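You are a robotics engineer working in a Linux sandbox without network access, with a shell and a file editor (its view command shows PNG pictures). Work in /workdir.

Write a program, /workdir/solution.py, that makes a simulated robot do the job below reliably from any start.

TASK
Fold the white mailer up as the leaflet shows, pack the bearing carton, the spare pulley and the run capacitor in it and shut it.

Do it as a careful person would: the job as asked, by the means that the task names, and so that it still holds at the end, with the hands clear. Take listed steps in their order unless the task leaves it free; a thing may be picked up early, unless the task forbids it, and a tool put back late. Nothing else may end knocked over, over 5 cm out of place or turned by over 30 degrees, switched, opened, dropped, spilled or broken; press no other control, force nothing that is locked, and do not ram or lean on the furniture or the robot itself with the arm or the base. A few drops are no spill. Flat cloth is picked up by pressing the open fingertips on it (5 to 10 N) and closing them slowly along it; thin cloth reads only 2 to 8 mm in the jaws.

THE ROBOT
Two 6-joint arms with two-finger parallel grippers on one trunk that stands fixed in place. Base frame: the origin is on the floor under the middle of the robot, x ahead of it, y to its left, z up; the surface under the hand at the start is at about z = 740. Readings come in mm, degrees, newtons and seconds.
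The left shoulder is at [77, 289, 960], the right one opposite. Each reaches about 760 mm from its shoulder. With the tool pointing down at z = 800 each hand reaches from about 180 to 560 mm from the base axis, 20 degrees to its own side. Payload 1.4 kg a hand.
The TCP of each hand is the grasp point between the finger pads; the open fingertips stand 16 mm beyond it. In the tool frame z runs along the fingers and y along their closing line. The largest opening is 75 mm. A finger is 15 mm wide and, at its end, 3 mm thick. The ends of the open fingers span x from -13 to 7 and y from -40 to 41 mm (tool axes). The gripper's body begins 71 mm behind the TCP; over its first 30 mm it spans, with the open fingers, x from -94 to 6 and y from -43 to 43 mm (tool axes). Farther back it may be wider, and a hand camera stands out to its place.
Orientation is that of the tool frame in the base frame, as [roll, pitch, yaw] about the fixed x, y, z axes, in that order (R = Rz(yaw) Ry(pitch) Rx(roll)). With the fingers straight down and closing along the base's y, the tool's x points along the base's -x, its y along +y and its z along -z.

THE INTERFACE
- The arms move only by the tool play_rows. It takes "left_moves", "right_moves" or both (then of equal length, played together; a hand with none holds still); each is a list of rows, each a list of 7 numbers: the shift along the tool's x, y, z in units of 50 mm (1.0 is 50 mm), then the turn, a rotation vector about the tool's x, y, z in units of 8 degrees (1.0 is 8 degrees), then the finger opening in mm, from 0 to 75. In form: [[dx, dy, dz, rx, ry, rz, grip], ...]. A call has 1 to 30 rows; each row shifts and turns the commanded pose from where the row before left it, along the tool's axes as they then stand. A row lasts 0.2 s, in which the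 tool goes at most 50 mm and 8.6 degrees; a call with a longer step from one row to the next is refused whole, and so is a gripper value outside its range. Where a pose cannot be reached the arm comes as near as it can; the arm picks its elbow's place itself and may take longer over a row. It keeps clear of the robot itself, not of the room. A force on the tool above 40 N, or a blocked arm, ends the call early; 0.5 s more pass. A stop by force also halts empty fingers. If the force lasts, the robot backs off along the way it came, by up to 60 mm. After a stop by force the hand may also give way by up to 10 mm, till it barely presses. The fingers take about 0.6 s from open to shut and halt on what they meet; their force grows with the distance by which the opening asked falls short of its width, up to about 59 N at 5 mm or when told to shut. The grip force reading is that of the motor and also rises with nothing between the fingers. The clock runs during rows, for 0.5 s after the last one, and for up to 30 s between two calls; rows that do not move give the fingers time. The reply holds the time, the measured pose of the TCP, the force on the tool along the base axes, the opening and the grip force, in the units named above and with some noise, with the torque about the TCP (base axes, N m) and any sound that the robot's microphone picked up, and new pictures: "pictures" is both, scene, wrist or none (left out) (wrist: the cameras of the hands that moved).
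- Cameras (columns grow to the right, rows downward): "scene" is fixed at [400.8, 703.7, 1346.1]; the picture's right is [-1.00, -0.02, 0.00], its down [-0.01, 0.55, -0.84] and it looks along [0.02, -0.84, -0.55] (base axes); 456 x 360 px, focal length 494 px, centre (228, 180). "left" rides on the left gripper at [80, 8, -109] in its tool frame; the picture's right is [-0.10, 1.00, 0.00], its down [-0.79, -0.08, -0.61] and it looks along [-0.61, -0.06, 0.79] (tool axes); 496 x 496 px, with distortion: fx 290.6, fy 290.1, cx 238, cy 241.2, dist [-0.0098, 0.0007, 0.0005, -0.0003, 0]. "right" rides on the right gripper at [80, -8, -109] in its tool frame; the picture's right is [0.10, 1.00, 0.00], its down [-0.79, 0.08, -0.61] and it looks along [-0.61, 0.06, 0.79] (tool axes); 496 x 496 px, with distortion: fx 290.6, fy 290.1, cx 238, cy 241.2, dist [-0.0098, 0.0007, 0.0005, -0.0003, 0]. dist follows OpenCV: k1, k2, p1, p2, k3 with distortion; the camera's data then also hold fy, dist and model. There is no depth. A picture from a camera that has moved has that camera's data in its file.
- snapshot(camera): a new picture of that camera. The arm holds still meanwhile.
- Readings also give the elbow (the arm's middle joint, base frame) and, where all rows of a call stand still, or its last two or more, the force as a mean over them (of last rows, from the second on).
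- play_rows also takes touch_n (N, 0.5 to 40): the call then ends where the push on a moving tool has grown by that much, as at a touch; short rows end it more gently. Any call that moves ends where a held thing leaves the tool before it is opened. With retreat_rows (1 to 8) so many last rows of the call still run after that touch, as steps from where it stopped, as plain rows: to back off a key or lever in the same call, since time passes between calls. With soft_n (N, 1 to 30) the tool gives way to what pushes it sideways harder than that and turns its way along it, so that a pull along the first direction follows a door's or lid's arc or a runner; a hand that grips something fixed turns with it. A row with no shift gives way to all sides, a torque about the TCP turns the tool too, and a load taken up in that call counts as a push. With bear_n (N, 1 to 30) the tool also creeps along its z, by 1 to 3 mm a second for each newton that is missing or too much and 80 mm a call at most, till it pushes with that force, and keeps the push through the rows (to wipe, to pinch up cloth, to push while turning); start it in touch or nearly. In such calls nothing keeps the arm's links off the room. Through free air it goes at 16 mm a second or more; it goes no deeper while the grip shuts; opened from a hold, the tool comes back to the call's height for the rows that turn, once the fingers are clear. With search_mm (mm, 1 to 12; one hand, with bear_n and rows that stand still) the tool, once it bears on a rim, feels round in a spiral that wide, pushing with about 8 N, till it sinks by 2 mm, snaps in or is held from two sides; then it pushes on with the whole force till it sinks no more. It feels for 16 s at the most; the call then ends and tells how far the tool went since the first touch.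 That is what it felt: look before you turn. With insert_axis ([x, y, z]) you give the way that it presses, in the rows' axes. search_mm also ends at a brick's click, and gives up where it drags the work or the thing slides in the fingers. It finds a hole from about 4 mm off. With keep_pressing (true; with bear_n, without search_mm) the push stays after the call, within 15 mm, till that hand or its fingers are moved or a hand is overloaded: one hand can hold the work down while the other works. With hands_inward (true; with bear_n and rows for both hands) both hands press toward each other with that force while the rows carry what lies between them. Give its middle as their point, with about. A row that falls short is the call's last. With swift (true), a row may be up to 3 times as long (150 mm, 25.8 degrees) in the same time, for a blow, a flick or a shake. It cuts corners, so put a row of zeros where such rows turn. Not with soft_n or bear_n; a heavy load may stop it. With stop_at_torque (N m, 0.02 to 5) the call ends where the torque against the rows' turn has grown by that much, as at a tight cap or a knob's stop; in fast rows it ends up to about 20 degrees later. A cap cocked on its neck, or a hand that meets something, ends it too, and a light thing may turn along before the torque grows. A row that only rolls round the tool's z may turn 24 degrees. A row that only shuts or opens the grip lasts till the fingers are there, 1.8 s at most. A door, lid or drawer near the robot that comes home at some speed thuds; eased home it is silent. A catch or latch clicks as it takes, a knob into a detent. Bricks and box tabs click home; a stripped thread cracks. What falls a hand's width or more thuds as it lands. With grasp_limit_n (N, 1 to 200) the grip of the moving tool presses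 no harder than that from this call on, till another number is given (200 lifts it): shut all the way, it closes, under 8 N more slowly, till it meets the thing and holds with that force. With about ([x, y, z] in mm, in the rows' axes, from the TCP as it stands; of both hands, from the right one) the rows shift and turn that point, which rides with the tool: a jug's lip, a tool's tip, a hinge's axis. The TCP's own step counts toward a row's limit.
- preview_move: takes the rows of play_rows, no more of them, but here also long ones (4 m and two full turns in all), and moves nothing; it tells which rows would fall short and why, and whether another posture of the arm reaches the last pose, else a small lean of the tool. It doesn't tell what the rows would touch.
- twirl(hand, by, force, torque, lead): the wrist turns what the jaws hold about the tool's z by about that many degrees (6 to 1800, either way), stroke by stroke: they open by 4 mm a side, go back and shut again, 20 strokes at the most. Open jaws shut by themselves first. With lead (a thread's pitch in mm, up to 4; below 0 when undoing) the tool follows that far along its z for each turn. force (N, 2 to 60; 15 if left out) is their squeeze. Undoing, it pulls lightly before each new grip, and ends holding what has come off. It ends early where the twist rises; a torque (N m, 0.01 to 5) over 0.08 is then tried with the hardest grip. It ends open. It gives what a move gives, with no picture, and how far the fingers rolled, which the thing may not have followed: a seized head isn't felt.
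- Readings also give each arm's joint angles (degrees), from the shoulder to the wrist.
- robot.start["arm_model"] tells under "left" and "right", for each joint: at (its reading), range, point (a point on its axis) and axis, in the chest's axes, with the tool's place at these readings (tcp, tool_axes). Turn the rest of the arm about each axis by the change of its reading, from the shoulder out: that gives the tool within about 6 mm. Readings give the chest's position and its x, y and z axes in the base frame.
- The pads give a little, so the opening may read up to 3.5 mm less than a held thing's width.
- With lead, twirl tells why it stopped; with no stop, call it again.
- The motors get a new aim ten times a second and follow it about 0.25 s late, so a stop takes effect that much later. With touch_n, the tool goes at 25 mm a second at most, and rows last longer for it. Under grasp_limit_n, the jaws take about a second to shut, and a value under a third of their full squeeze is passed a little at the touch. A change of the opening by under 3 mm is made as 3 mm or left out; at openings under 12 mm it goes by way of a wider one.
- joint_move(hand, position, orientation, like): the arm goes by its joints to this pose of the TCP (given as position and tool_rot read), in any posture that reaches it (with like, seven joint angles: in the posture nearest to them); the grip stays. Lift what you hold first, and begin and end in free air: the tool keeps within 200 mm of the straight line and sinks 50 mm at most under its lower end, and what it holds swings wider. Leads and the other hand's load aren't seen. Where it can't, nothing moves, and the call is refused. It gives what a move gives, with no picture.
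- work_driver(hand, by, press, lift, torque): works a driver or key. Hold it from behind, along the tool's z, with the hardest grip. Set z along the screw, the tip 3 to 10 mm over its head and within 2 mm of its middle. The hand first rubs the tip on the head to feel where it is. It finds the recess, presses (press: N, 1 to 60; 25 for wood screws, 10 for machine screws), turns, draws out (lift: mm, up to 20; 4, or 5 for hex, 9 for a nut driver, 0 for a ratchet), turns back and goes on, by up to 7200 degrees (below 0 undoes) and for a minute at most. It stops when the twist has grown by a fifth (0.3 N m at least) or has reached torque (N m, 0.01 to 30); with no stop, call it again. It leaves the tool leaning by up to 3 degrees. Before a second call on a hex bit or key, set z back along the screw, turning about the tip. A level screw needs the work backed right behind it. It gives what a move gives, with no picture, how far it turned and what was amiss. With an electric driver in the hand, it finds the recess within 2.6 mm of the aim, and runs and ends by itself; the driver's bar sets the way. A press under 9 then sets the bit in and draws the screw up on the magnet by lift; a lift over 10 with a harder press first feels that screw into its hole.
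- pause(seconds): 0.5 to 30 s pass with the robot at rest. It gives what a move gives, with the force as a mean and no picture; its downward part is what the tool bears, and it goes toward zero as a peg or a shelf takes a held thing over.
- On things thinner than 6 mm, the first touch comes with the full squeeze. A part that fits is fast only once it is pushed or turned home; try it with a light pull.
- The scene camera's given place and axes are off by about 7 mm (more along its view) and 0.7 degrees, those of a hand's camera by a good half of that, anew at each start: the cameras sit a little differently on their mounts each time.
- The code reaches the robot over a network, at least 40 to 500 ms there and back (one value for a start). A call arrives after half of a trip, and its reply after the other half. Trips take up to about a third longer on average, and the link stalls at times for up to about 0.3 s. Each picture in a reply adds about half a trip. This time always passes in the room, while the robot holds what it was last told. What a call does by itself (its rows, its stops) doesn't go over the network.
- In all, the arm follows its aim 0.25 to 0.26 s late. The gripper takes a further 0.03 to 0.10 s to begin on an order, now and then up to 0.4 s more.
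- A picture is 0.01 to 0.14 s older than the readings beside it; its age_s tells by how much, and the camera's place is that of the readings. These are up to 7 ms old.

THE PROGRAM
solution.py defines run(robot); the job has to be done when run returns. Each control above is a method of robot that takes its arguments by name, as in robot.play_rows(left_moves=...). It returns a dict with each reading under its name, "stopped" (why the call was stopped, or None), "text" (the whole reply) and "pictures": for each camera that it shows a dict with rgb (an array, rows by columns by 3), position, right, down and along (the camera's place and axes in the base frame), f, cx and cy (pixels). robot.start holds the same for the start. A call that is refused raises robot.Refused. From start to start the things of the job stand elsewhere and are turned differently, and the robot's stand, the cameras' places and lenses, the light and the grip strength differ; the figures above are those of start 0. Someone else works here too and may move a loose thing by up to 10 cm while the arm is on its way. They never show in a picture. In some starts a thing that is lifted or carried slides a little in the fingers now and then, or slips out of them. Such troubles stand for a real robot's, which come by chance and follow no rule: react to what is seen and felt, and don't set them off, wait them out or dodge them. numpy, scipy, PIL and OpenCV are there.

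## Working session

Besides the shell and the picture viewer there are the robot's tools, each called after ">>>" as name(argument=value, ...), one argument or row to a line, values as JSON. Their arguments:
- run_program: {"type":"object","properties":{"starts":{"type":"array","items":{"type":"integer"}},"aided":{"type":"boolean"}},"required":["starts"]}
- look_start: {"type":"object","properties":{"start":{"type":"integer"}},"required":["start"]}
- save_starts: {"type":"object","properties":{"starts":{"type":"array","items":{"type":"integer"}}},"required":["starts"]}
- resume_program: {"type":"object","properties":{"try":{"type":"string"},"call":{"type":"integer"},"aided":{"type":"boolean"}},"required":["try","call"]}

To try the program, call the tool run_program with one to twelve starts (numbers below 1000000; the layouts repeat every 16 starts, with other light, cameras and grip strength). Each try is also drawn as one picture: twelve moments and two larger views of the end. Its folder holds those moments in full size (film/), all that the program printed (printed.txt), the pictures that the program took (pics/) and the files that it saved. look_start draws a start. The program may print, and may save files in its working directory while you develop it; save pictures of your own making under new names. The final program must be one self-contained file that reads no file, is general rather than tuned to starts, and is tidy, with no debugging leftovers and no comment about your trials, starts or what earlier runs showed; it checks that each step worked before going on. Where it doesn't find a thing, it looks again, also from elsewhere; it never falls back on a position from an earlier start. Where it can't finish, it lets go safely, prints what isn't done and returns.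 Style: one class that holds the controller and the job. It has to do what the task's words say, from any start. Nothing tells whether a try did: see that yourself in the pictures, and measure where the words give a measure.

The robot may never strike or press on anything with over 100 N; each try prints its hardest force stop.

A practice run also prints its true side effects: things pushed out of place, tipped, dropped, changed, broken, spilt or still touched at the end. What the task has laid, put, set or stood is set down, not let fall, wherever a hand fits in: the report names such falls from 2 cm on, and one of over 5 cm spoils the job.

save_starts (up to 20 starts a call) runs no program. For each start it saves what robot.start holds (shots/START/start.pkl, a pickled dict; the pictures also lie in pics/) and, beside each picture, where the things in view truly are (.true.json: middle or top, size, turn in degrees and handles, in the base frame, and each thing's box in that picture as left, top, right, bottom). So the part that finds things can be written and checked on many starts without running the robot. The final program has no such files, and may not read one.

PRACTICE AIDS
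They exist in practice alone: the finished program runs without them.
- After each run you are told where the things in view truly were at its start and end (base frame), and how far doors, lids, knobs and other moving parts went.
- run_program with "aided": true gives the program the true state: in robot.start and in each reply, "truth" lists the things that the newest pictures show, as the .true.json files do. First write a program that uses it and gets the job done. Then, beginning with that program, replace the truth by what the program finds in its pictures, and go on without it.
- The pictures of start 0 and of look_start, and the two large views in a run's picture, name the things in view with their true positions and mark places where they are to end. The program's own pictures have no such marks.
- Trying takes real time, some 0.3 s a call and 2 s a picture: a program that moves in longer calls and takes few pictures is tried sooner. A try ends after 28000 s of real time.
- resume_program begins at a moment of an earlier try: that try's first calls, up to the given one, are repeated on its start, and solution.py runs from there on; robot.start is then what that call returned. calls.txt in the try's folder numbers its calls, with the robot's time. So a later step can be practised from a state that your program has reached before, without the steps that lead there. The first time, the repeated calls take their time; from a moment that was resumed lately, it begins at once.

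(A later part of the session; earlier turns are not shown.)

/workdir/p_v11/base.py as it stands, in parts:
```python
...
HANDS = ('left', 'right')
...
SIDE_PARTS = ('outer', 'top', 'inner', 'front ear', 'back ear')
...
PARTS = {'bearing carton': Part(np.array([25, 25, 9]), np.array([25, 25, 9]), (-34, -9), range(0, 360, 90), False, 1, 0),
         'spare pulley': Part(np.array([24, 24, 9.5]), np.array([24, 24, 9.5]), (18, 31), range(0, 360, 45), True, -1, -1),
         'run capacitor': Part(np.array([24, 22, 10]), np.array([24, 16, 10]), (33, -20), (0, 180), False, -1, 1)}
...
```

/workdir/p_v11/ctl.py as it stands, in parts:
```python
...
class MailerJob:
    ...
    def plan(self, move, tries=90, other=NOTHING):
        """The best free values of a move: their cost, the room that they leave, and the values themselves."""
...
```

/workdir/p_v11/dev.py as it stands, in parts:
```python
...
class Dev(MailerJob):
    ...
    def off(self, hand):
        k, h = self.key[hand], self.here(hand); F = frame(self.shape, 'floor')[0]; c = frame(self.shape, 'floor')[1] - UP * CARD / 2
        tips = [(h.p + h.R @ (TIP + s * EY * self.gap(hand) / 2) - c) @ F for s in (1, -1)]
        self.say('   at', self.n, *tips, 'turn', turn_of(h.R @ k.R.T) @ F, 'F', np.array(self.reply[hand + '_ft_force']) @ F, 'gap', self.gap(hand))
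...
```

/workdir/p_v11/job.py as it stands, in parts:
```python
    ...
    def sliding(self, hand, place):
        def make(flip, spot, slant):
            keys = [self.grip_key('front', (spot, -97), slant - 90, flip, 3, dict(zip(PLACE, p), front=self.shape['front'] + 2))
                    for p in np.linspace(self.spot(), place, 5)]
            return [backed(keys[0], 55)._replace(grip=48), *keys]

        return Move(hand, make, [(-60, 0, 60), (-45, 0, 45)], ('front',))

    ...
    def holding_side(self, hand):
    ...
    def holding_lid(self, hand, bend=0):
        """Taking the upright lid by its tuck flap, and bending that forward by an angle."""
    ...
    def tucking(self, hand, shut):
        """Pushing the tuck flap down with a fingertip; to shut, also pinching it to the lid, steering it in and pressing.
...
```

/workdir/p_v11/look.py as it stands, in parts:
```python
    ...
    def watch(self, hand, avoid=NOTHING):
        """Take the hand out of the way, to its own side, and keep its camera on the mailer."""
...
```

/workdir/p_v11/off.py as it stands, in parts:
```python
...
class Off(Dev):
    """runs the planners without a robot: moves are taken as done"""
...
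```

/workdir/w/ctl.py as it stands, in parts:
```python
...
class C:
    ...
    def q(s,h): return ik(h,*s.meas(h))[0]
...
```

```bash
cd /workdir; wc -l w/fuzz.out; grep -c " ok " w/fuzz.out; grep -v " ok " w/fuzz.out | cut -c1-420; grep -c plough w/fuzz.out; ls runs/075_start96; head -5 runs/075_start96/calls.txt
```

```text
31 w/fuzz.out
27
3 12 STUCK could not raise the front wall: no room overbending 139 1199s slide[332,105,-91] TROUBLE raise the front wall: no room pinching drag s 498>540 slide[332,75,-91] drag r 520>415 TROUBLE raise the front wall: no room pinching slide[332,285,-91] slide[364,165,-44] TROUBLE raise the front wall: no room overbending slide[364,165,-44] TROUBLE raise the front wall: no room overbending slide[364,165,-44] TROUBLE ra
7 15 STUCK could not raise the front wall: no room overbending 128 1016s slide[332,120,-92] TROUBLE raise the front wall: no room pinching drag b 373>427 drag s 425>511 slide[332,270,-92] slide[364,165,-44] TROUBLE raise the front wall: no room overbending slide[364,165,-44] TROUBLE raise the front wall: no room overbending slide[380,180,-44] TROUBLE raise the front wall: no room overbending slide[364,165,-44] TROUBL
10 12 STUCK could not raise the front wall: no room overbending 123 753s slide[332,120,-85] TROUBLE raise the front wall: no room pinching drag b 480>506HOP slide[332,180,-85] slide[356,120,-52] TROUBLE raise the front wall: no room overbending slide[356,120,-52] TROUBLE raise the front wall: no room overbending slide[356,120,-52] TROUBLE raise the front wall: no room overbending slide[356,120,-52] TROUBLE raise the 
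14 2 STUCK could not raise the front wall: no room overbending 85 242s drag b 534>523 slide[348,-255,-156] TROUBLE raise the front wall: no room overbending slide[348,-255,-156] TROUBLE raise the front wall: no room overbending slide[348,-255,-156] TROUBLE raise the front wall: no room overbending slide[348,-255,-156] TROUBLE raise the front wall: no room overbending slide[348,-255,-156] TROUBLE raise the front wall:
1
calls.txt
film
film.png
pics
printed.txt
solution.py
1 8.8 s play_rows
2 13.9 s play_rows
3 14.2 s snapshot
4 17.5 s play_rows
5 17.6 s snapshot
```

View /workdir/runs/075_start96/film.png

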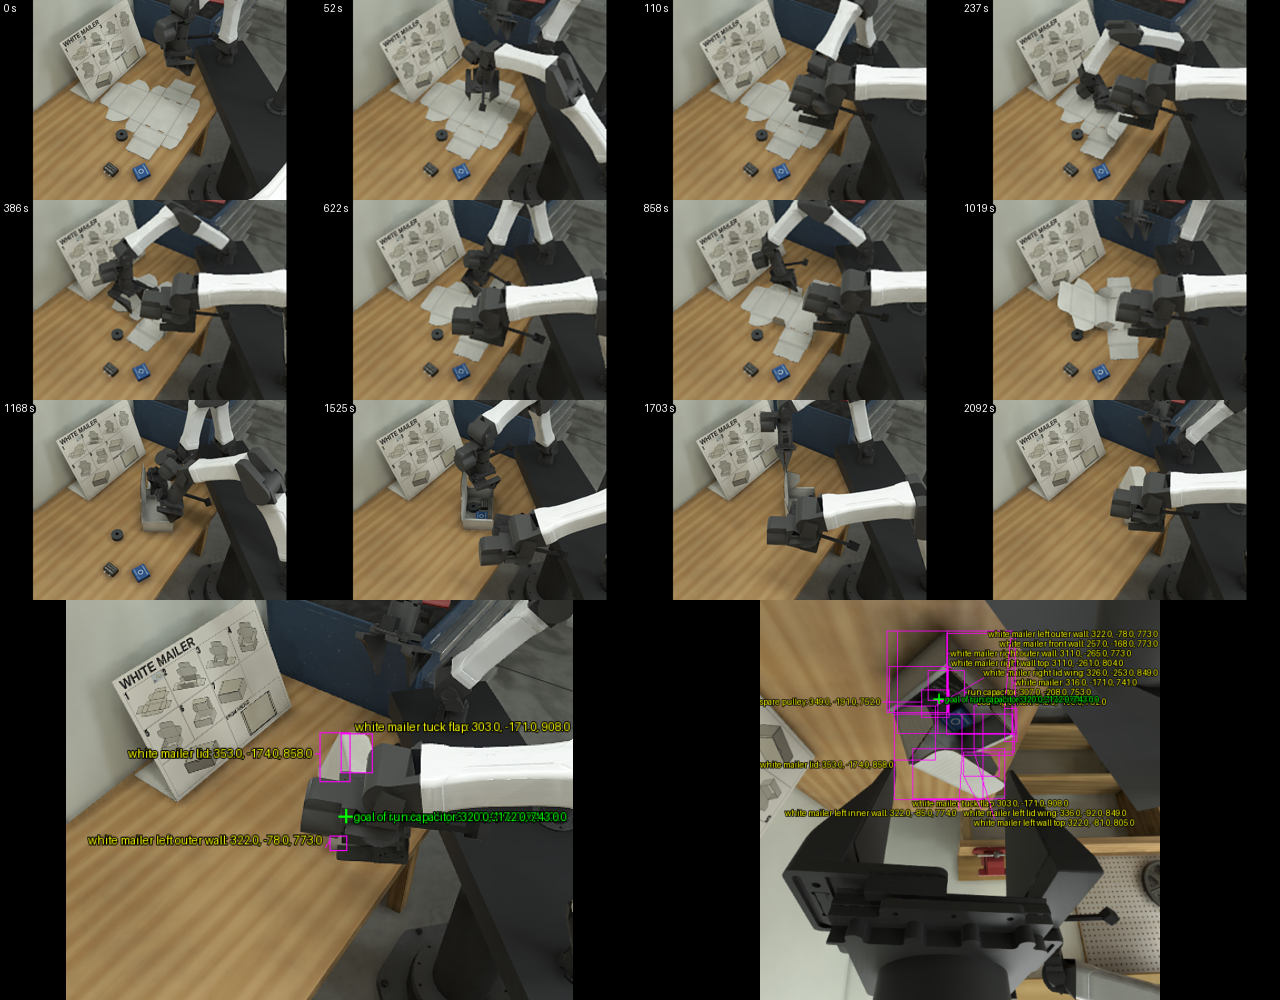

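```bash
cd /workdir && cat w/cp.py; awk '$2>1660 && $2<1900' runs/075_start96/calls.txt | awk '{printf "%s:%s:%s ", $1,int($2),substr($4,1,2)}'; echo; ls runs/075_start96/pics | tail -70 | grep png | tr '\n' ' '; grep -c . runs/075_start96/printed.txt
```

```text
# cp.py RUN from to : pictures of snapshots between two call numbers -> w/v.png
import sys,glob,numpy as np,cv2
run,a,b=sys.argv[1],int(sys.argv[2]),int(sys.argv[3]); sel=sys.argv[4] if len(sys.argv)>4 else ''
snaps=[int(l.split()[0]) for l in open(f'/workdir/runs/{run}/calls.txt') if 'snapshot' in l]
fs=sorted(glob.glob(f'/workdir/runs/{run}/pics/*.png'),key=lambda f:int(f.split('/')[-1].split('_')[0])); fs=fs[len(fs)-len(snaps):]
ims=[]
for n,f in zip(snaps,fs):
    if a<=n<=b and sel in f.split('/')[-1]:
        im=cv2.imread(f); im=np.ascontiguousarray(im if 'scene' in f else im[::-1,::-1]); im=cv2.resize(im,(400,400)); cv2.putText(im,f"{n}{f.split('_')[-1][0]}",(5,20),0,0.7,(0,255,255),2); ims.append(im)
k=min(len(ims),4 if len(ims)>6 else 3)
while len(ims)%k: ims.append(ims[0]*0)
cv2.imwrite('/workdir/w/v.png',np.vstack([np.hstack(ims[i:i+k]) for i in range(0,len(ims),k)]))
640:1660:pl 641:1663:pl 642:1669:pl 643:1669:sn 644:1670:sn 645:1676:pl 646:1676:sn 647:1681:pl 648:1681:sn 649:1693:pl 650:1695:pl 651:1695:sn 652:1695:sn 653:1699:pl 654:1700:pl 655:1701:pl 656:1702:pl 657:1702:sn 658:1703:sn 659:1708:pl 660:1708:sn 661:1714:pl 662:1714:sn 663:1726:pl 664:1733:pl 665:1735:pl 666:1739:pl 667:1742:pl 668:1749:pl 669:1749:sn 670:1749:sn 671:1757:pl 672:1758:sn 673:1764:pl 674:1764:sn 675:1775:pl 676:1775:sn 677:1789:pl 678:1792:pl 679:1793:sn 680:1793:sn 681:1796:pl 682:1798:pl 683:1799:pl 684:1800:pl 685:1805:pl 686:1808:pl 687:1811:pl 688:1812:sn 689:1812:sn 690:1821:pl 691:1821:sn 692:1827:pl 693:1827:sn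 694:1836:pl 695:1837:sn 696:1848:pl 697:1856:pl 698:1860:pl 699:1861:sn 700:1861:sn 701:1868:pl 702:1868:sn 703:1874:pl 704:1874:sn 705:1883:pl 706:1883:sn 707:1892:pl 708:1894:pl 709:1896:pl 710:1897:pl 711:1899:pl 
758_right.png 759_left.png 761_right.png 763_right.png 765_right.png 777_right.png 778_left.png 780_right.png 782_right.png 783_left.png 785_right.png 802_right.png 803_left.png 805_right.png 807_right.png 812_left.png 813_right.png 816_left.png 818_left.png 820_left.png 821_right.png 823_left.png 824_right.png 826_left.png 827_right.png 829_left.png 830_right.png 832_left.png 833_right.png 835_left.png 836_right.png 838_left.png 839_right.png 841_left.png 842_right.png 11
```

```bash
cd /workdir && cut -c1-600 w/fuzz.out | grep " ok " | awk '{print}' | cut -c1-260 | head -30
```

```text
0 13 ok 329 176s drag b 673>529HOP slide[364,-180,-140] slide[372,-165,-88] slide[396,-135,-96] | 
1 7 ok 324 222s drag b 677>555 slide[364,-165,-136] slide[380,-150,-92] | 
2 13 ok 347 176s drag s 668>553 drag b 675>501 slide[364,-195,-144] drag b 501>578HOP slide[380,-150,-92] drag r 563>512 | 
4 11 ok 356 202s drag b 655>433 slide[364,-150,-132] slide[388,-195,-100] TROUBLE make the second side wall: no room rolling slide[388,-120,-96] | r:rolling-6
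5 10 ok 341 129s drag b 667>520 drag r 687>627 slide[364,-180,-140] slide[388,-180,-96] | 
6 7 ok 336 198s drag b 741>559 slide[364,-165,-136] slide[380,-165,-92] | 
8 11 ok 351 140s slide[348,-135,-111] drag b 568>600 drag r 656>501HOP slide[364,-150,-132] slide[388,-150,-96] | 
9 6 ok 333 142s drag s 647>548 drag r 710>640 slide[364,-165,-136] slide[388,-150,-96] | 
11 2 ok 324 207s drag b 737>632 slide[364,-285,-168] drag s 508>591 slide[388,-150,-96] | 
12 9 ok 344 116s drag r 657>567HOP slide[364,-195,-144] slide[372,-195,-92] slide[396,-135,-96] drag r 567>537 | 
13 14 ok 350 145s drag b 690>510 slide[356,-165,-136] slide[356,-150,-92] slide[396,-135,-96] drag r 629>504 | r:lifting2
15 14 ok 344 57s drag r 679>635 slide[364,-150,-136] drag b 503>499 slide[388,-150,-96] drag r 635>504 | 
16 8 ok 344 45s slide[364,-135,-128] TROUBLE tilt the back wall up: no room lifting slide[364,-105,-124] drag s 370>493 slide[388,150,-84] | r:lifting-5
17 11 ok 333 51s drag r 589>481 slide[364,-150,-132] slide[388,-180,-96] | 
18 14 ok 334 55s drag r 685>502 TROUBLE tilt the back wall up: no room lifting slide[356,-120,-124] slide[380,-150,-96] | r:lifting1 r:lifting0 r:lifting2
19 9 ok 353 51s drag s 678>581 slide[356,-240,-156] slide[348,-210,-92] slide[388,-150,-96] drag r 600>562 | 
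20 14 ok 362 54s drag s 661>542 slide[364,-150,-132] slide[372,-165,-96] TROUBLE make the second side wall: no room rolling slide[388,-150,-96] drag r 561>501 | r:rolling-5
21 4 ok 351 79s TROUBLE raise the front wall: no room pinching drag s 362>379 drag r 417>470 slide[332,270,-95] slide[364,165,-44] slide[364,165,-44] slide[388,210,-84] slide[396,135,-84] | l:pinching-15 r:overbending1
23 0 ok 336 34s drag r 666>629 slide[364,-165,-136] slide[388,-135,-96] drag r 629>500 | 
22 12 ok 388 71s slide[332,120,-96] TROUBLE raise the front wall: no room pinching slide[332,180,-96] slide[332,210,-96] slide[364,150,-48] slide[364,150,-48] slide[396,195,-76] TROUBLE make the first side wall: the right hand has no room drag b 419>415 slide[
24 6 ok 358 58s drag r 685>520 slide[348,-195,-140] TROUBLE tilt the back wall up: no room lifting slide[364,-180,-140] slide[372,-195,-96] slide[396,-135,-96] | r:lifting2 r:lifting-1 r:rolling2
25 8 ok 362 67s slide[364,-135,-99] slide[364,-135,-128] TROUBLE tilt the back wall up: no room lifting slide[364,-105,-124] slide[436,120,-84] drag s 373>351 drag r 623>494 | l:sliding2 r:lifting-5
27 0 ok 337 48s drag s 706>510 slide[364,-165,-136] slide[388,-135,-96] drag r 645>500 | 
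26 13 ok 359 72s drag s 742>527 slide[348,-135,-132] TROUBLE tilt the back wall up: no room lifting slide[364,-120,-124] slide[396,-150,-96] drag r 633>522 | r:lifting2 r:lifting-1
28 10 ok 349 44s drag b 649>535 slide[364,-195,-144] drag r 497>596HOP slide[372,-180,-92] plough spare pulley slide[396,-135,-96] | 
29 14 ok 329 50s drag r 553>642 slide[364,-150,-136] slide[388,-150,-96] drag r 642>556 | 
30 1 ok 377 57s drag b 646>509 drag s 697>552 drag r 708>639 slide[364,-180,-140] slide[380,-180,-92] TROUBLE make the second side wall: no room rolling slide[380,-150,-96] drag r 639>548 | r:rolling-2
32 14 ok 360 52s drag b 650>485HOP drag r 653>573 slide[364,-150,-136] slide[372,-165,-96] TROUBLE make the second side wall: no room rolling slide[364,-120,-92] | r:overbending2 r:rolling-5 r:tucking1
```

```bash
cd /workdir && pkill -f fuzz.py; awk '$2>1880 && $2<2000' runs/075_start96/calls.txt | awk '{printf "%s:%s:%s ", $1,int($2),substr($4,1,2)}'; python3 w/cp.py 075_start96 685 745 left
```

```text
705:1883:pl 706:1883:sn 707:1892:pl 708:1894:pl 709:1896:pl 710:1897:pl 711:1899:pl 712:1900:pl 713:1901:pl 714:1903:pl 715:1904:pl 716:1907:pl 717:1907:sn 718:1907:sn 719:1914:pl 720:1914:sn 721:1922:pl 722:1922:sn 723:1923:sn 724:1928:pl 725:1928:sn 726:1934:pl 727:1935:pl 728:1937:pl 729:1938:pl 730:1939:pl 731:1940:pl 732:1942:pl 733:1943:jo 734:1944:pl 735:1946:pl 736:1948:pl 737:1950:pl 738:1952:pl 739:1954:pl 740:1955:pl 741:1958:pl 742:1958:sn 743:1959:sn 744:1965:pl 745:1965:sn 746:1972:pl 747:1973:sn 748:1985:pl 749:1995:pl 750:1997:pl 751:1997:sn 752:1997:sn 
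```

View /workdir/w/v.png

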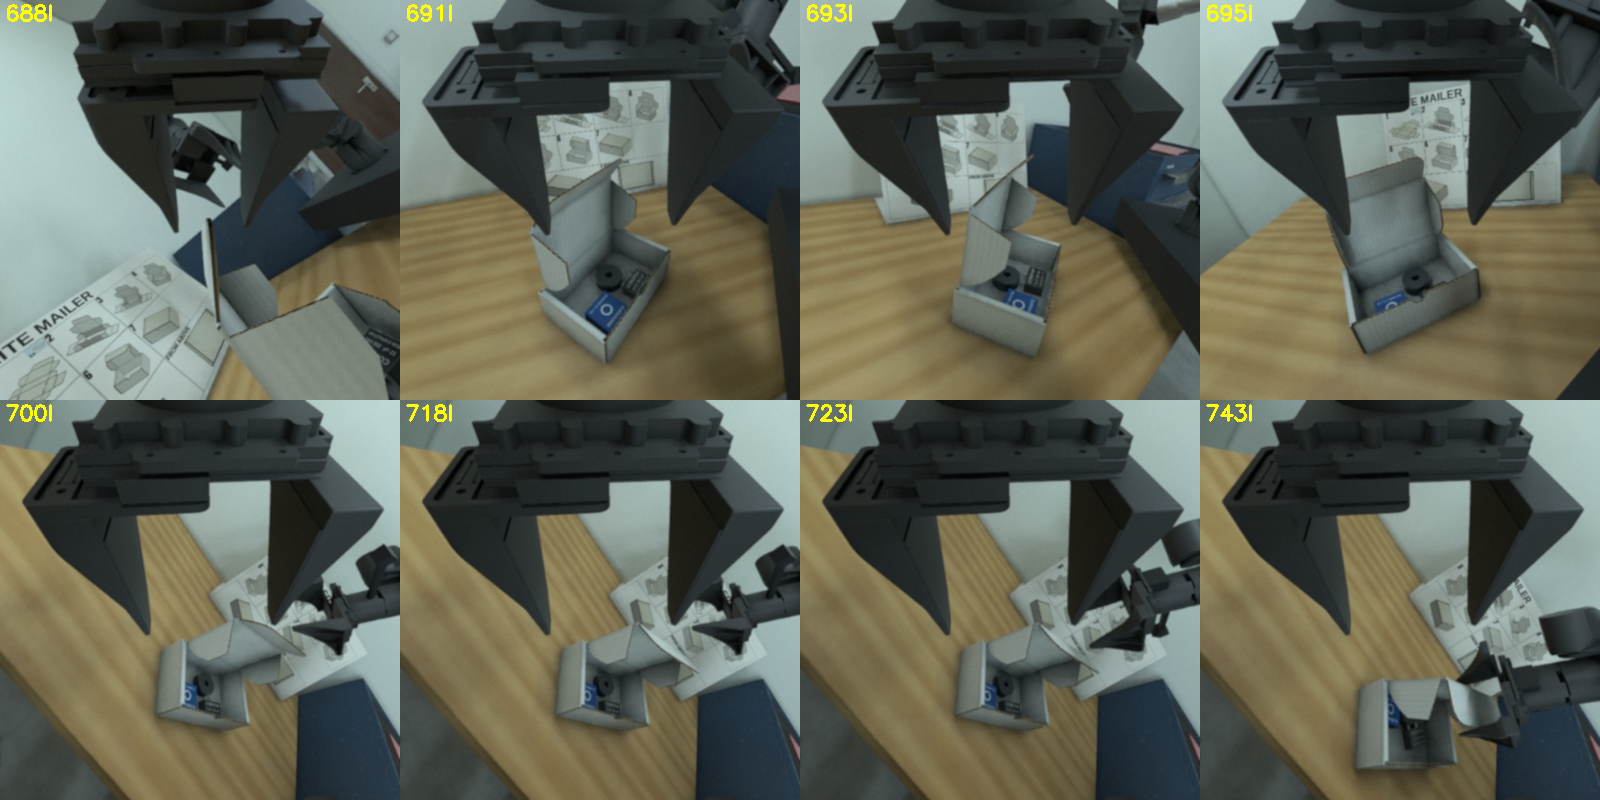

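```bash
cd /workdir && awk '$2>880 && $2<1180' runs/075_start97/calls.txt | awk '{printf "%s:%s:%s ", $1,int($2),substr($4,1,2)}'; echo; grep -h "click" runs/05[89]*/out.txt runs/060*/out.txt | sed 's/TXT [0-9]* //' | sed 's/[0-9.]\+/N/g' | cut -c1-80 | sort | uniq -c | sort -rn | head
```

```text
319:881:pl 320:882:pl 321:883:pl 322:884:pl 323:885:sn 324:885:sn 325:894:pl 326:897:pl 327:904:pl 328:905:pl 329:909:pl 330:913:pl 331:919:pl 332:921:pl 333:921:sn 334:921:sn 335:929:pl 336:937:pl 337:937:sn 338:937:sn 339:939:pl 340:942:pl 341:943:pl 342:944:pl 343:949:pl 344:950:pl 345:950:sn 346:951:sn 347:960:pl 348:961:pl 349:964:pl 350:965:pl 351:972:pl 352:973:pl 353:976:pl 354:977:pl 355:979:pl 356:981:pl 357:982:jo 358:983:pl 359:984:pl 360:986:pl 361:988:pl 362:989:pl 363:991:pl 364:992:jo 365:993:pl 366:994:pl 367:995:pl 368:996:pl 369:998:pl 370:999:pl 371:1002:pl 372:1003:pl 373:1004:pl 374:1005:pl 375:1006:pl 376:1008:pl 377:1010:pl 378:1012:pl 379:1014:pl 380:1015:pl 381:1016:pl 382:1018:pl 383:1019:pl 384:1020:pl 385:1023:pl 386:1024:jo 387:1026:pl 388:1027:pl 389:1032:pl 390:1034:pl 391:1035:jo 392:1037:pl 393:1038:pl 394:1045:pl 395:1048:pl 396:1048:sn 397:1048:sn 398:1050:pl 399:1053:pl 400:1054:pl 401:1055:pl 402:1057:pl 403:1061:pl 404:1067:pl 405:1067:sn 406:1068:sn 407:1073:pl 408:1075:pl 409:1077:pl 410:1079:pl 411:1085:pl 412:1087:pl 413:1089:pl 414:1091:pl 415:1093:pl 416:1095:pl 417:1097:pl 418:1098:pl 419:1099:pl 420:1100:pl 421:1102:pl 422:1103:pl 423:1104:pl 424:1106:pl 425:1111:pl 426:1113:pl 427:1115:pl 428:1119:pl 429:1119:sn 430:1119:sn 431:1127:pl 432:1128:sn 433:1139:pl 434:1139:sn 435:1154:pl 436:1154:sn 437:1164:pl 438:1168:pl 439:1168:sn 440:1169:sn 441:1174:pl 442:1175:pl 443:1176:pl 
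     45 heard: click, click
      5 heard: click, click stopped in row N (right hand): the held thing left the tool;
      3 heard: click, click stopped in row N (left hand): the held thing left the tool; 
```

```bash
cd /workdir && for f in runs/05[789]*/out.txt runs/060*/out.txt; do echo "$f $(awk '/^== .*side wall/{printf " | "} /^TXT.*click/{n=gsub(/click/,"");printf " %s:%d",$2,n} /^== .*pack/{exit}' $f | tr -s ' |')"; done | sed 's/runs.//; s/.out.txt//' | cut -c1-150
```

```text
057_start0  | | | 407:2 | 441:2
057_start12  | | | 416:2 | 451:2
057_start13  | | | 370:2 | 411:2
057_start17 
057_start25  | | | 
057_start30 
057_start7  | | | 312:2 | 340:2
057_start8  | | | | | 
058_start10  | | | 389:2 | 433:2
058_start11  | | | 497:2 | | | | | | | 
058_start17  | | | 391:2 | 442:2
058_start25  | | | 417:2 | 457:2
058_start3  | | | 338:2 | 392:2
058_start30  | | | 417:2 | 465:2
058_start5  | | | 387:2 | 440:2
058_start6  | | | 449:2 | 486:2
058_start8  | | | 411:2 | 455:2
059_start11  | | | 392:2 | 441:2
059_start17  | | | 388:2 | 460:2
059_start18  | | | | | | | | | | | 
059_start20  | | | | | 585:2 | 632:2
059_start22  | | | 418:2 | | 508:2
059_start28  | | | 370:2 | 424:2
059_start31  | | | | 460:2 | 496:2
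059_start41  | | | 387:2 | 439:2
059_start46  | | | 516:2 | 561:2
060_start18  | | | | | | | | | | | 
060_start22  | | | 330:2 | 378:2
060_start28  | | | | 400:2 | 443:2
060_start37  | | | 367:2 | 417:2
060_start39  | | | 408:2 | 453:2
060_start45  | | | 319:2 | 359:2
060_start47  | | | | 443:2 | 489:2
060_start52  | | | | | 
060_start56  | | | 348:2 | 389:2
060_start57  | | | 365:2 | 423:2
060_start60  | | | | 457:2 | 508:2
060_start62  | | | 340:2 | 384:2
```

```bash
cd /workdir && awk '$2>1165 && $2<1660' runs/075_start97/calls.txt | awk '{printf "%s:%s ", $1,substr($4,1,1)}'; python3 w/cp.py 075_start97 429 475
```

```text
438:p 439:s 440:s 441:p 442:p 443:p 444:p 445:p 446:s 447:s 448:p 449:p 450:s 451:s 452:p 453:p 454:p 455:p 456:p 457:p 458:p 459:p 460:s 461:s 462:p 463:p 464:p 465:s 466:s 467:p 468:p 469:p 470:p 471:p 472:p 473:j 474:p 475:p 476:p 477:p 478:s 479:s 480:p 481:s 482:s 483:p 484:s 485:s 486:p 487:s 488:s 489:p 490:p 491:s 492:s 493:p 494:p 495:p 496:p 497:p 498:p 499:p 500:p 501:s 502:s 503:p 504:p 505:s 506:s 507:p 508:s 509:p 510:p 511:p 512:p 513:p 514:p 515:p 516:p 517:p 518:s 519:s 520:p 521:s 522:p 523:s 524:s 525:p 526:p 527:s 528:s 529:p 530:p 531:p 532:p 533:p 534:s 535:s 536:p 537:p 538:p 539:p 540:p 541:p 542:s 543:s 544:p 545:p 546:s 547:s 548:p 549:p 550:p 551:p 552:s 553:s 554:p 555:p 556:p 557:p 558:p 559:p 560:s 561:s 562:p 563:s 564:p 565:p 566:s 567:s 568:p 569:p 570:p 571:p 572:p 573:p 574:s 575:s 576:p 577:p 578:s 579:s 580:p 581:s 582:p 583:s 584:p 585:p 586:s 587:p 588:p 589:p 590:p 591:p 592:p 593:p 594:p 595:p 596:p 597:s 598:s 599:p 600:p 601:p 602:p 603:p 604:p 605:p 606:p 607:p 608:p 609:p 610:p 611:p 612:p 613:p 614:s 615:s 616:p 617:s 618:p 619:s 620:p 
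```

View /workdir/w/v.png

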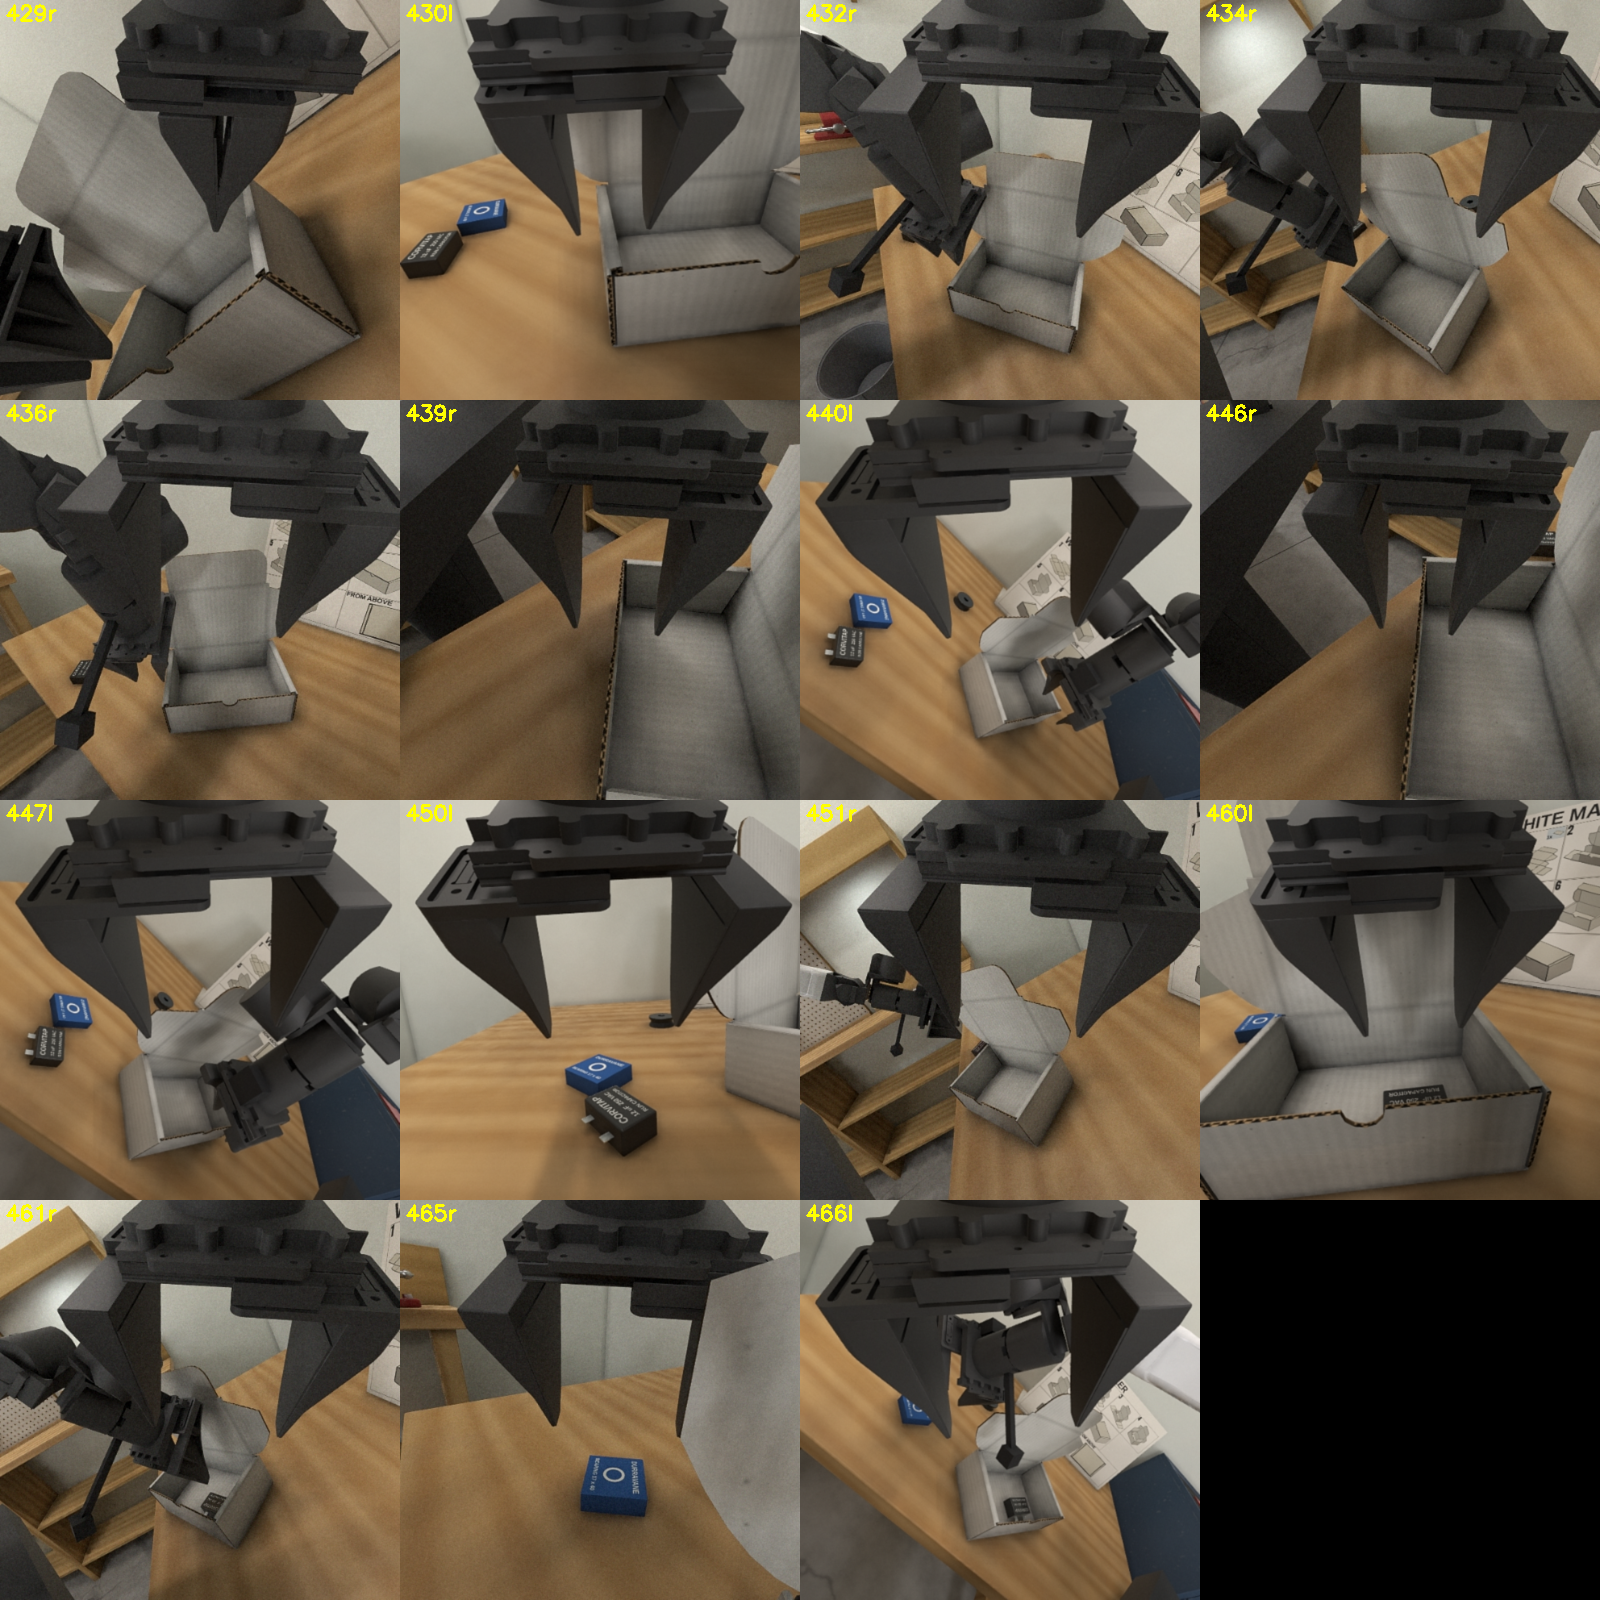

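```bash
cd /workdir && for f in runs/05[789]*/out.txt runs/06*/out.txt runs/07*/out.txt; do awk -v f=$(echo $f | cut -d/ -f2) '/^== /{st=$3" "$4" "$5} /^  plan/{pl=$2" "$3} /^TXT/ && !/heard: click, click *$/ && (st ~ /shut/ || pl ~ /rolling/) {s=$0; sub(/TXT /,"",s); print f, pl, substr(s,1,135)}' $f; done > /tmp/st.txt; grep -c . /tmp/st.txt; grep tucking /tmp/st.txt | head -24; grep rolling /tmp/st.txt | cut -d' ' -f5- | sed 's/[0-9.]\+/N/g' | cut -c1-110 | sort | uniq -c | sort -rn | head -12
```

```text
140
057_start0 r tucking 656 stopped in row 6 (right hand): the held thing left the tool; the commanded pose is now the measured one
057_start0 r tucking 660 stopped in row 4 (right hand): the held thing left the tool; the commanded pose is now the measured one
057_start12 l tucking 647 stopped in row 5 (left hand): the held thing left the tool; the commanded pose is now the measured one
057_start7 r tucking 530 stopped in row 2 (right hand): the held thing left the tool; the commanded pose is now the measured one
058_start10 r tucking 615 stopped in row 6 (right hand): the held thing left the tool; the commanded pose is now the measured one
058_start17 r tucking 652 stopped in row 6 (right hand): the held thing left the tool; the commanded pose is now the measured one
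058_start25 r tucking 643 stopped in row 4 (right hand): the held thing left the tool; the commanded pose is now the measured one
058_start25 r tucking 646 stopped in row 4 (right hand): the held thing left the tool; the commanded pose is now the measured one
058_start3 r tucking 570 stopped in row 6 (right hand): the held thing left the tool; the commanded pose is now the measured one
058_start30 r tucking 708 stopped in row 5 (right hand): the held thing left the tool; the commanded pose is now the measured one
058_start8 l tucking 695 stopped in row 6 (left hand): the held thing left the tool; the commanded pose is now the measured one
058_start8 l tucking 699 stopped in row 4 (left hand): the held thing left the tool; the commanded pose is now the measured one
059_start11 r tucking 628 stopped in row 6 (right hand): the held thing left the tool; the commanded pose is now the measured one
059_start46 r tucking 723 stopped in row 6 (right hand): the held thing left the tool; the commanded pose is now the measured one
060_start28 l tucking 644 stopped in row 3 (left hand): the held thing left the tool; the commanded pose is now the measured one
060_start37 r tucking 587 stopped in row 6 (right hand): the held thing left the tool; the commanded pose is now the measured one
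060_start60 l tucking 704 stopped in row 3 (left hand): the held thing left the tool; the commanded pose is now the measured one
060_start62 r tucking 559 stopped in row 4 (right hand): the held thing left the tool; the commanded pose is now the measured one
064_start45 r tucking 553 stopped in row 6 (right hand): the held thing left the tool; the commanded pose is now the measured one
066_start45 r tucking 541 stopped in row 3 (right hand): the held thing left the tool; the commanded pose is now the measured one
072_start64 r tucking 651 stopped in row 7 (right hand): the held thing left the tool; the commanded pose is now the measured one
072_start66 r tucking 676 stopped in row 7 (right hand): the held thing left the tool; the commanded pose is now the measured one
072_start66 r tucking 680 stopped in row 3 (right hand): the held thing left the tool; the commanded pose is now the measured one
072_start68 l tucking 628 stopped in row 7 (left hand): the held thing left the tool; the commanded pose is now the measured one
     31 stopped in row N (left hand): the held thing left the tool; the commanded pose is now the measured one
     13 stopped in row N (right hand): the held thing left the tool; the commanded pose is now the measured one
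     13 stopped in row N (right hand): the force on the tool passed its limit at N N (the readings are from after the 
     12 stopped in row N (right hand): the arm was blocked; the commanded pose is now the measured one
      9 heard: click, click stopped in row N (right hand): the held thing left the tool; the commanded pose is now the
      7 stopped (left hand): the held thing left the tool; the commanded pose is now the measured one
      5 the left forearm leant on something, up to N N
      3 stopped in row N (left hand): the force on the tool passed its limit at N N (the readings are from after the s
      3 stopped in row N (left hand): the arm was blocked; the commanded pose is now the measured one
      3 right hand out of reach, approached as far as the arm can: row N (row N: the arm would meet the other arm; sho
      3 left hand out of reach, approached as far as the arm can: row N (row N: the arm would meet the other arm; shor
      3 heard: click, click stopped in row N (left hand): the held thing left the tool; the commanded pose is now the 
```

```bash
cd /workdir && python3 w/cp.py 075_start96 699 765 right
```

```text
(no output)
```

View /workdir/w/v.png

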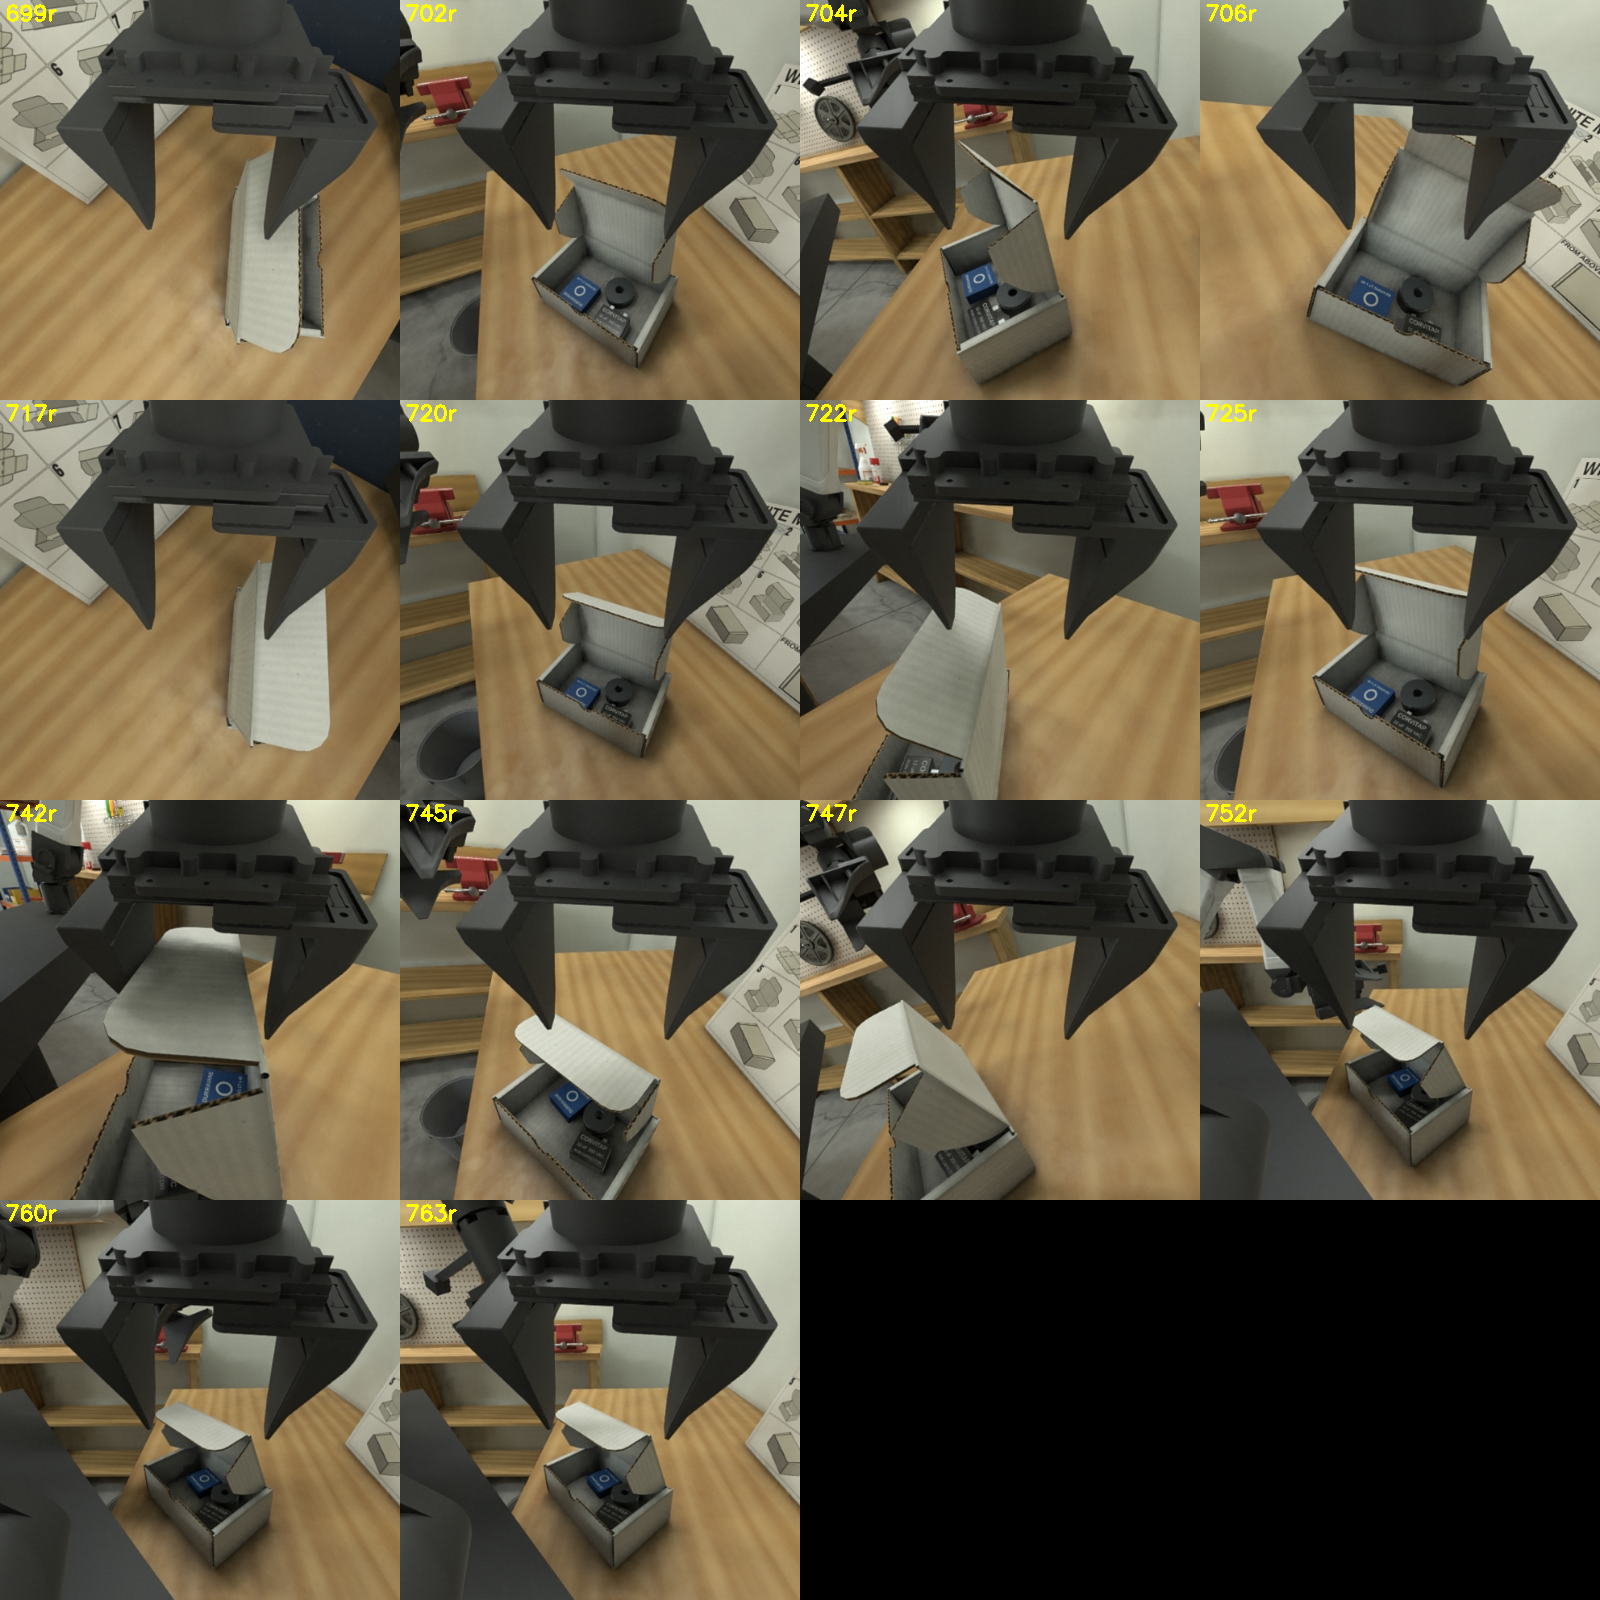

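```bash
cd /workdir && cat > w/t45.py <<'EOF'
exec(open('/workdir/p/off.py').read())
def boxed(k,x,y,yaw,lid,tuck,quiet=True):
    c=Off(k,quiet,False); c.shape.update(x=x,y=y,yaw=yaw,front=89,back=90,lid=lid,tuck=tuck)
    for s in HANDS: c.shape.update({f'{s} {p}':90 for p in (*SIDE_PARTS,'wing')}); c.shape[f'{s} wing']=93
    c.latched=['left','right']; c.packed=set(PARTS)
    for p in PARTS: del c.blocks[p]
    for h in HANDS: c.watch(h)
    return c
if __name__=='__main__':
  for x,y,yaw,lid,tuck in ((316,-171,-93,22,73),(316,-171,-105,22,73),(335,-171,-93,22,73),(300,-150,-97,30,80),(316,-171,-80,15,60),(330,-150,-97,45,80)):
    c=boxed(0,x,y,yaw,lid,tuck); goal=np.array([390,-140,-97.]); out=[]
    for name,b in (('tuck',lambda h:c.tucking(h,True)),('lid',lambda h:c.holding_lid(h,90)),('slide',lambda h:c.sliding(h,goal)),('slideX',lambda h:c.sliding(h,goal)._replace(ranges=[(-66,0,66),(-80,0,80)])),('side',lambda h:c.holding_side(h))):
        r=[c.plan(b(h),150) for h in HANDS]; out.append(name+' '+'/'.join(f'{q[1]:.0f}' for q in r)+(str(np.round(min(r)[2])) if name=='slideX' else ''))
    print(x,y,yaw,lid,tuck,'|',' '.join(out))
EOF
python3 w/t45.py
```

```text
316 -171 -93 22 73 | tuck -15/-9 lid -8/-9 slide -9/-1 slideX -1/-1[  1. -23. -64.] side -1/-7
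316 -171 -105 22 73 | tuck -7/-6 lid -1/-21 slide -9/1 slideX -1/-1[  1. -23. -64.] side -8/-7
335 -171 -93 22 73 | tuck -9/-4 lid -5/-28 slide -9/1 slideX -1/0[ 1. 61. -4.] side -3/-8
300 -150 -97 30 80 | tuck -23/-12 lid -4/-26 slide -5/-3 slideX -2/-2[ -1. -66. -21.] side -8/-9
316 -171 -80 15 60 | tuck -14/-9 lid -5/6 slide -1/2 slideX -1/2[-1. 52. 29.] side -6/-15
330 -150 -97 45 80 | tuck -7/-4 lid -6/-29 slide -4/-2 slideX -3/-2[ 1. 66. 21.] side -4/-4
```

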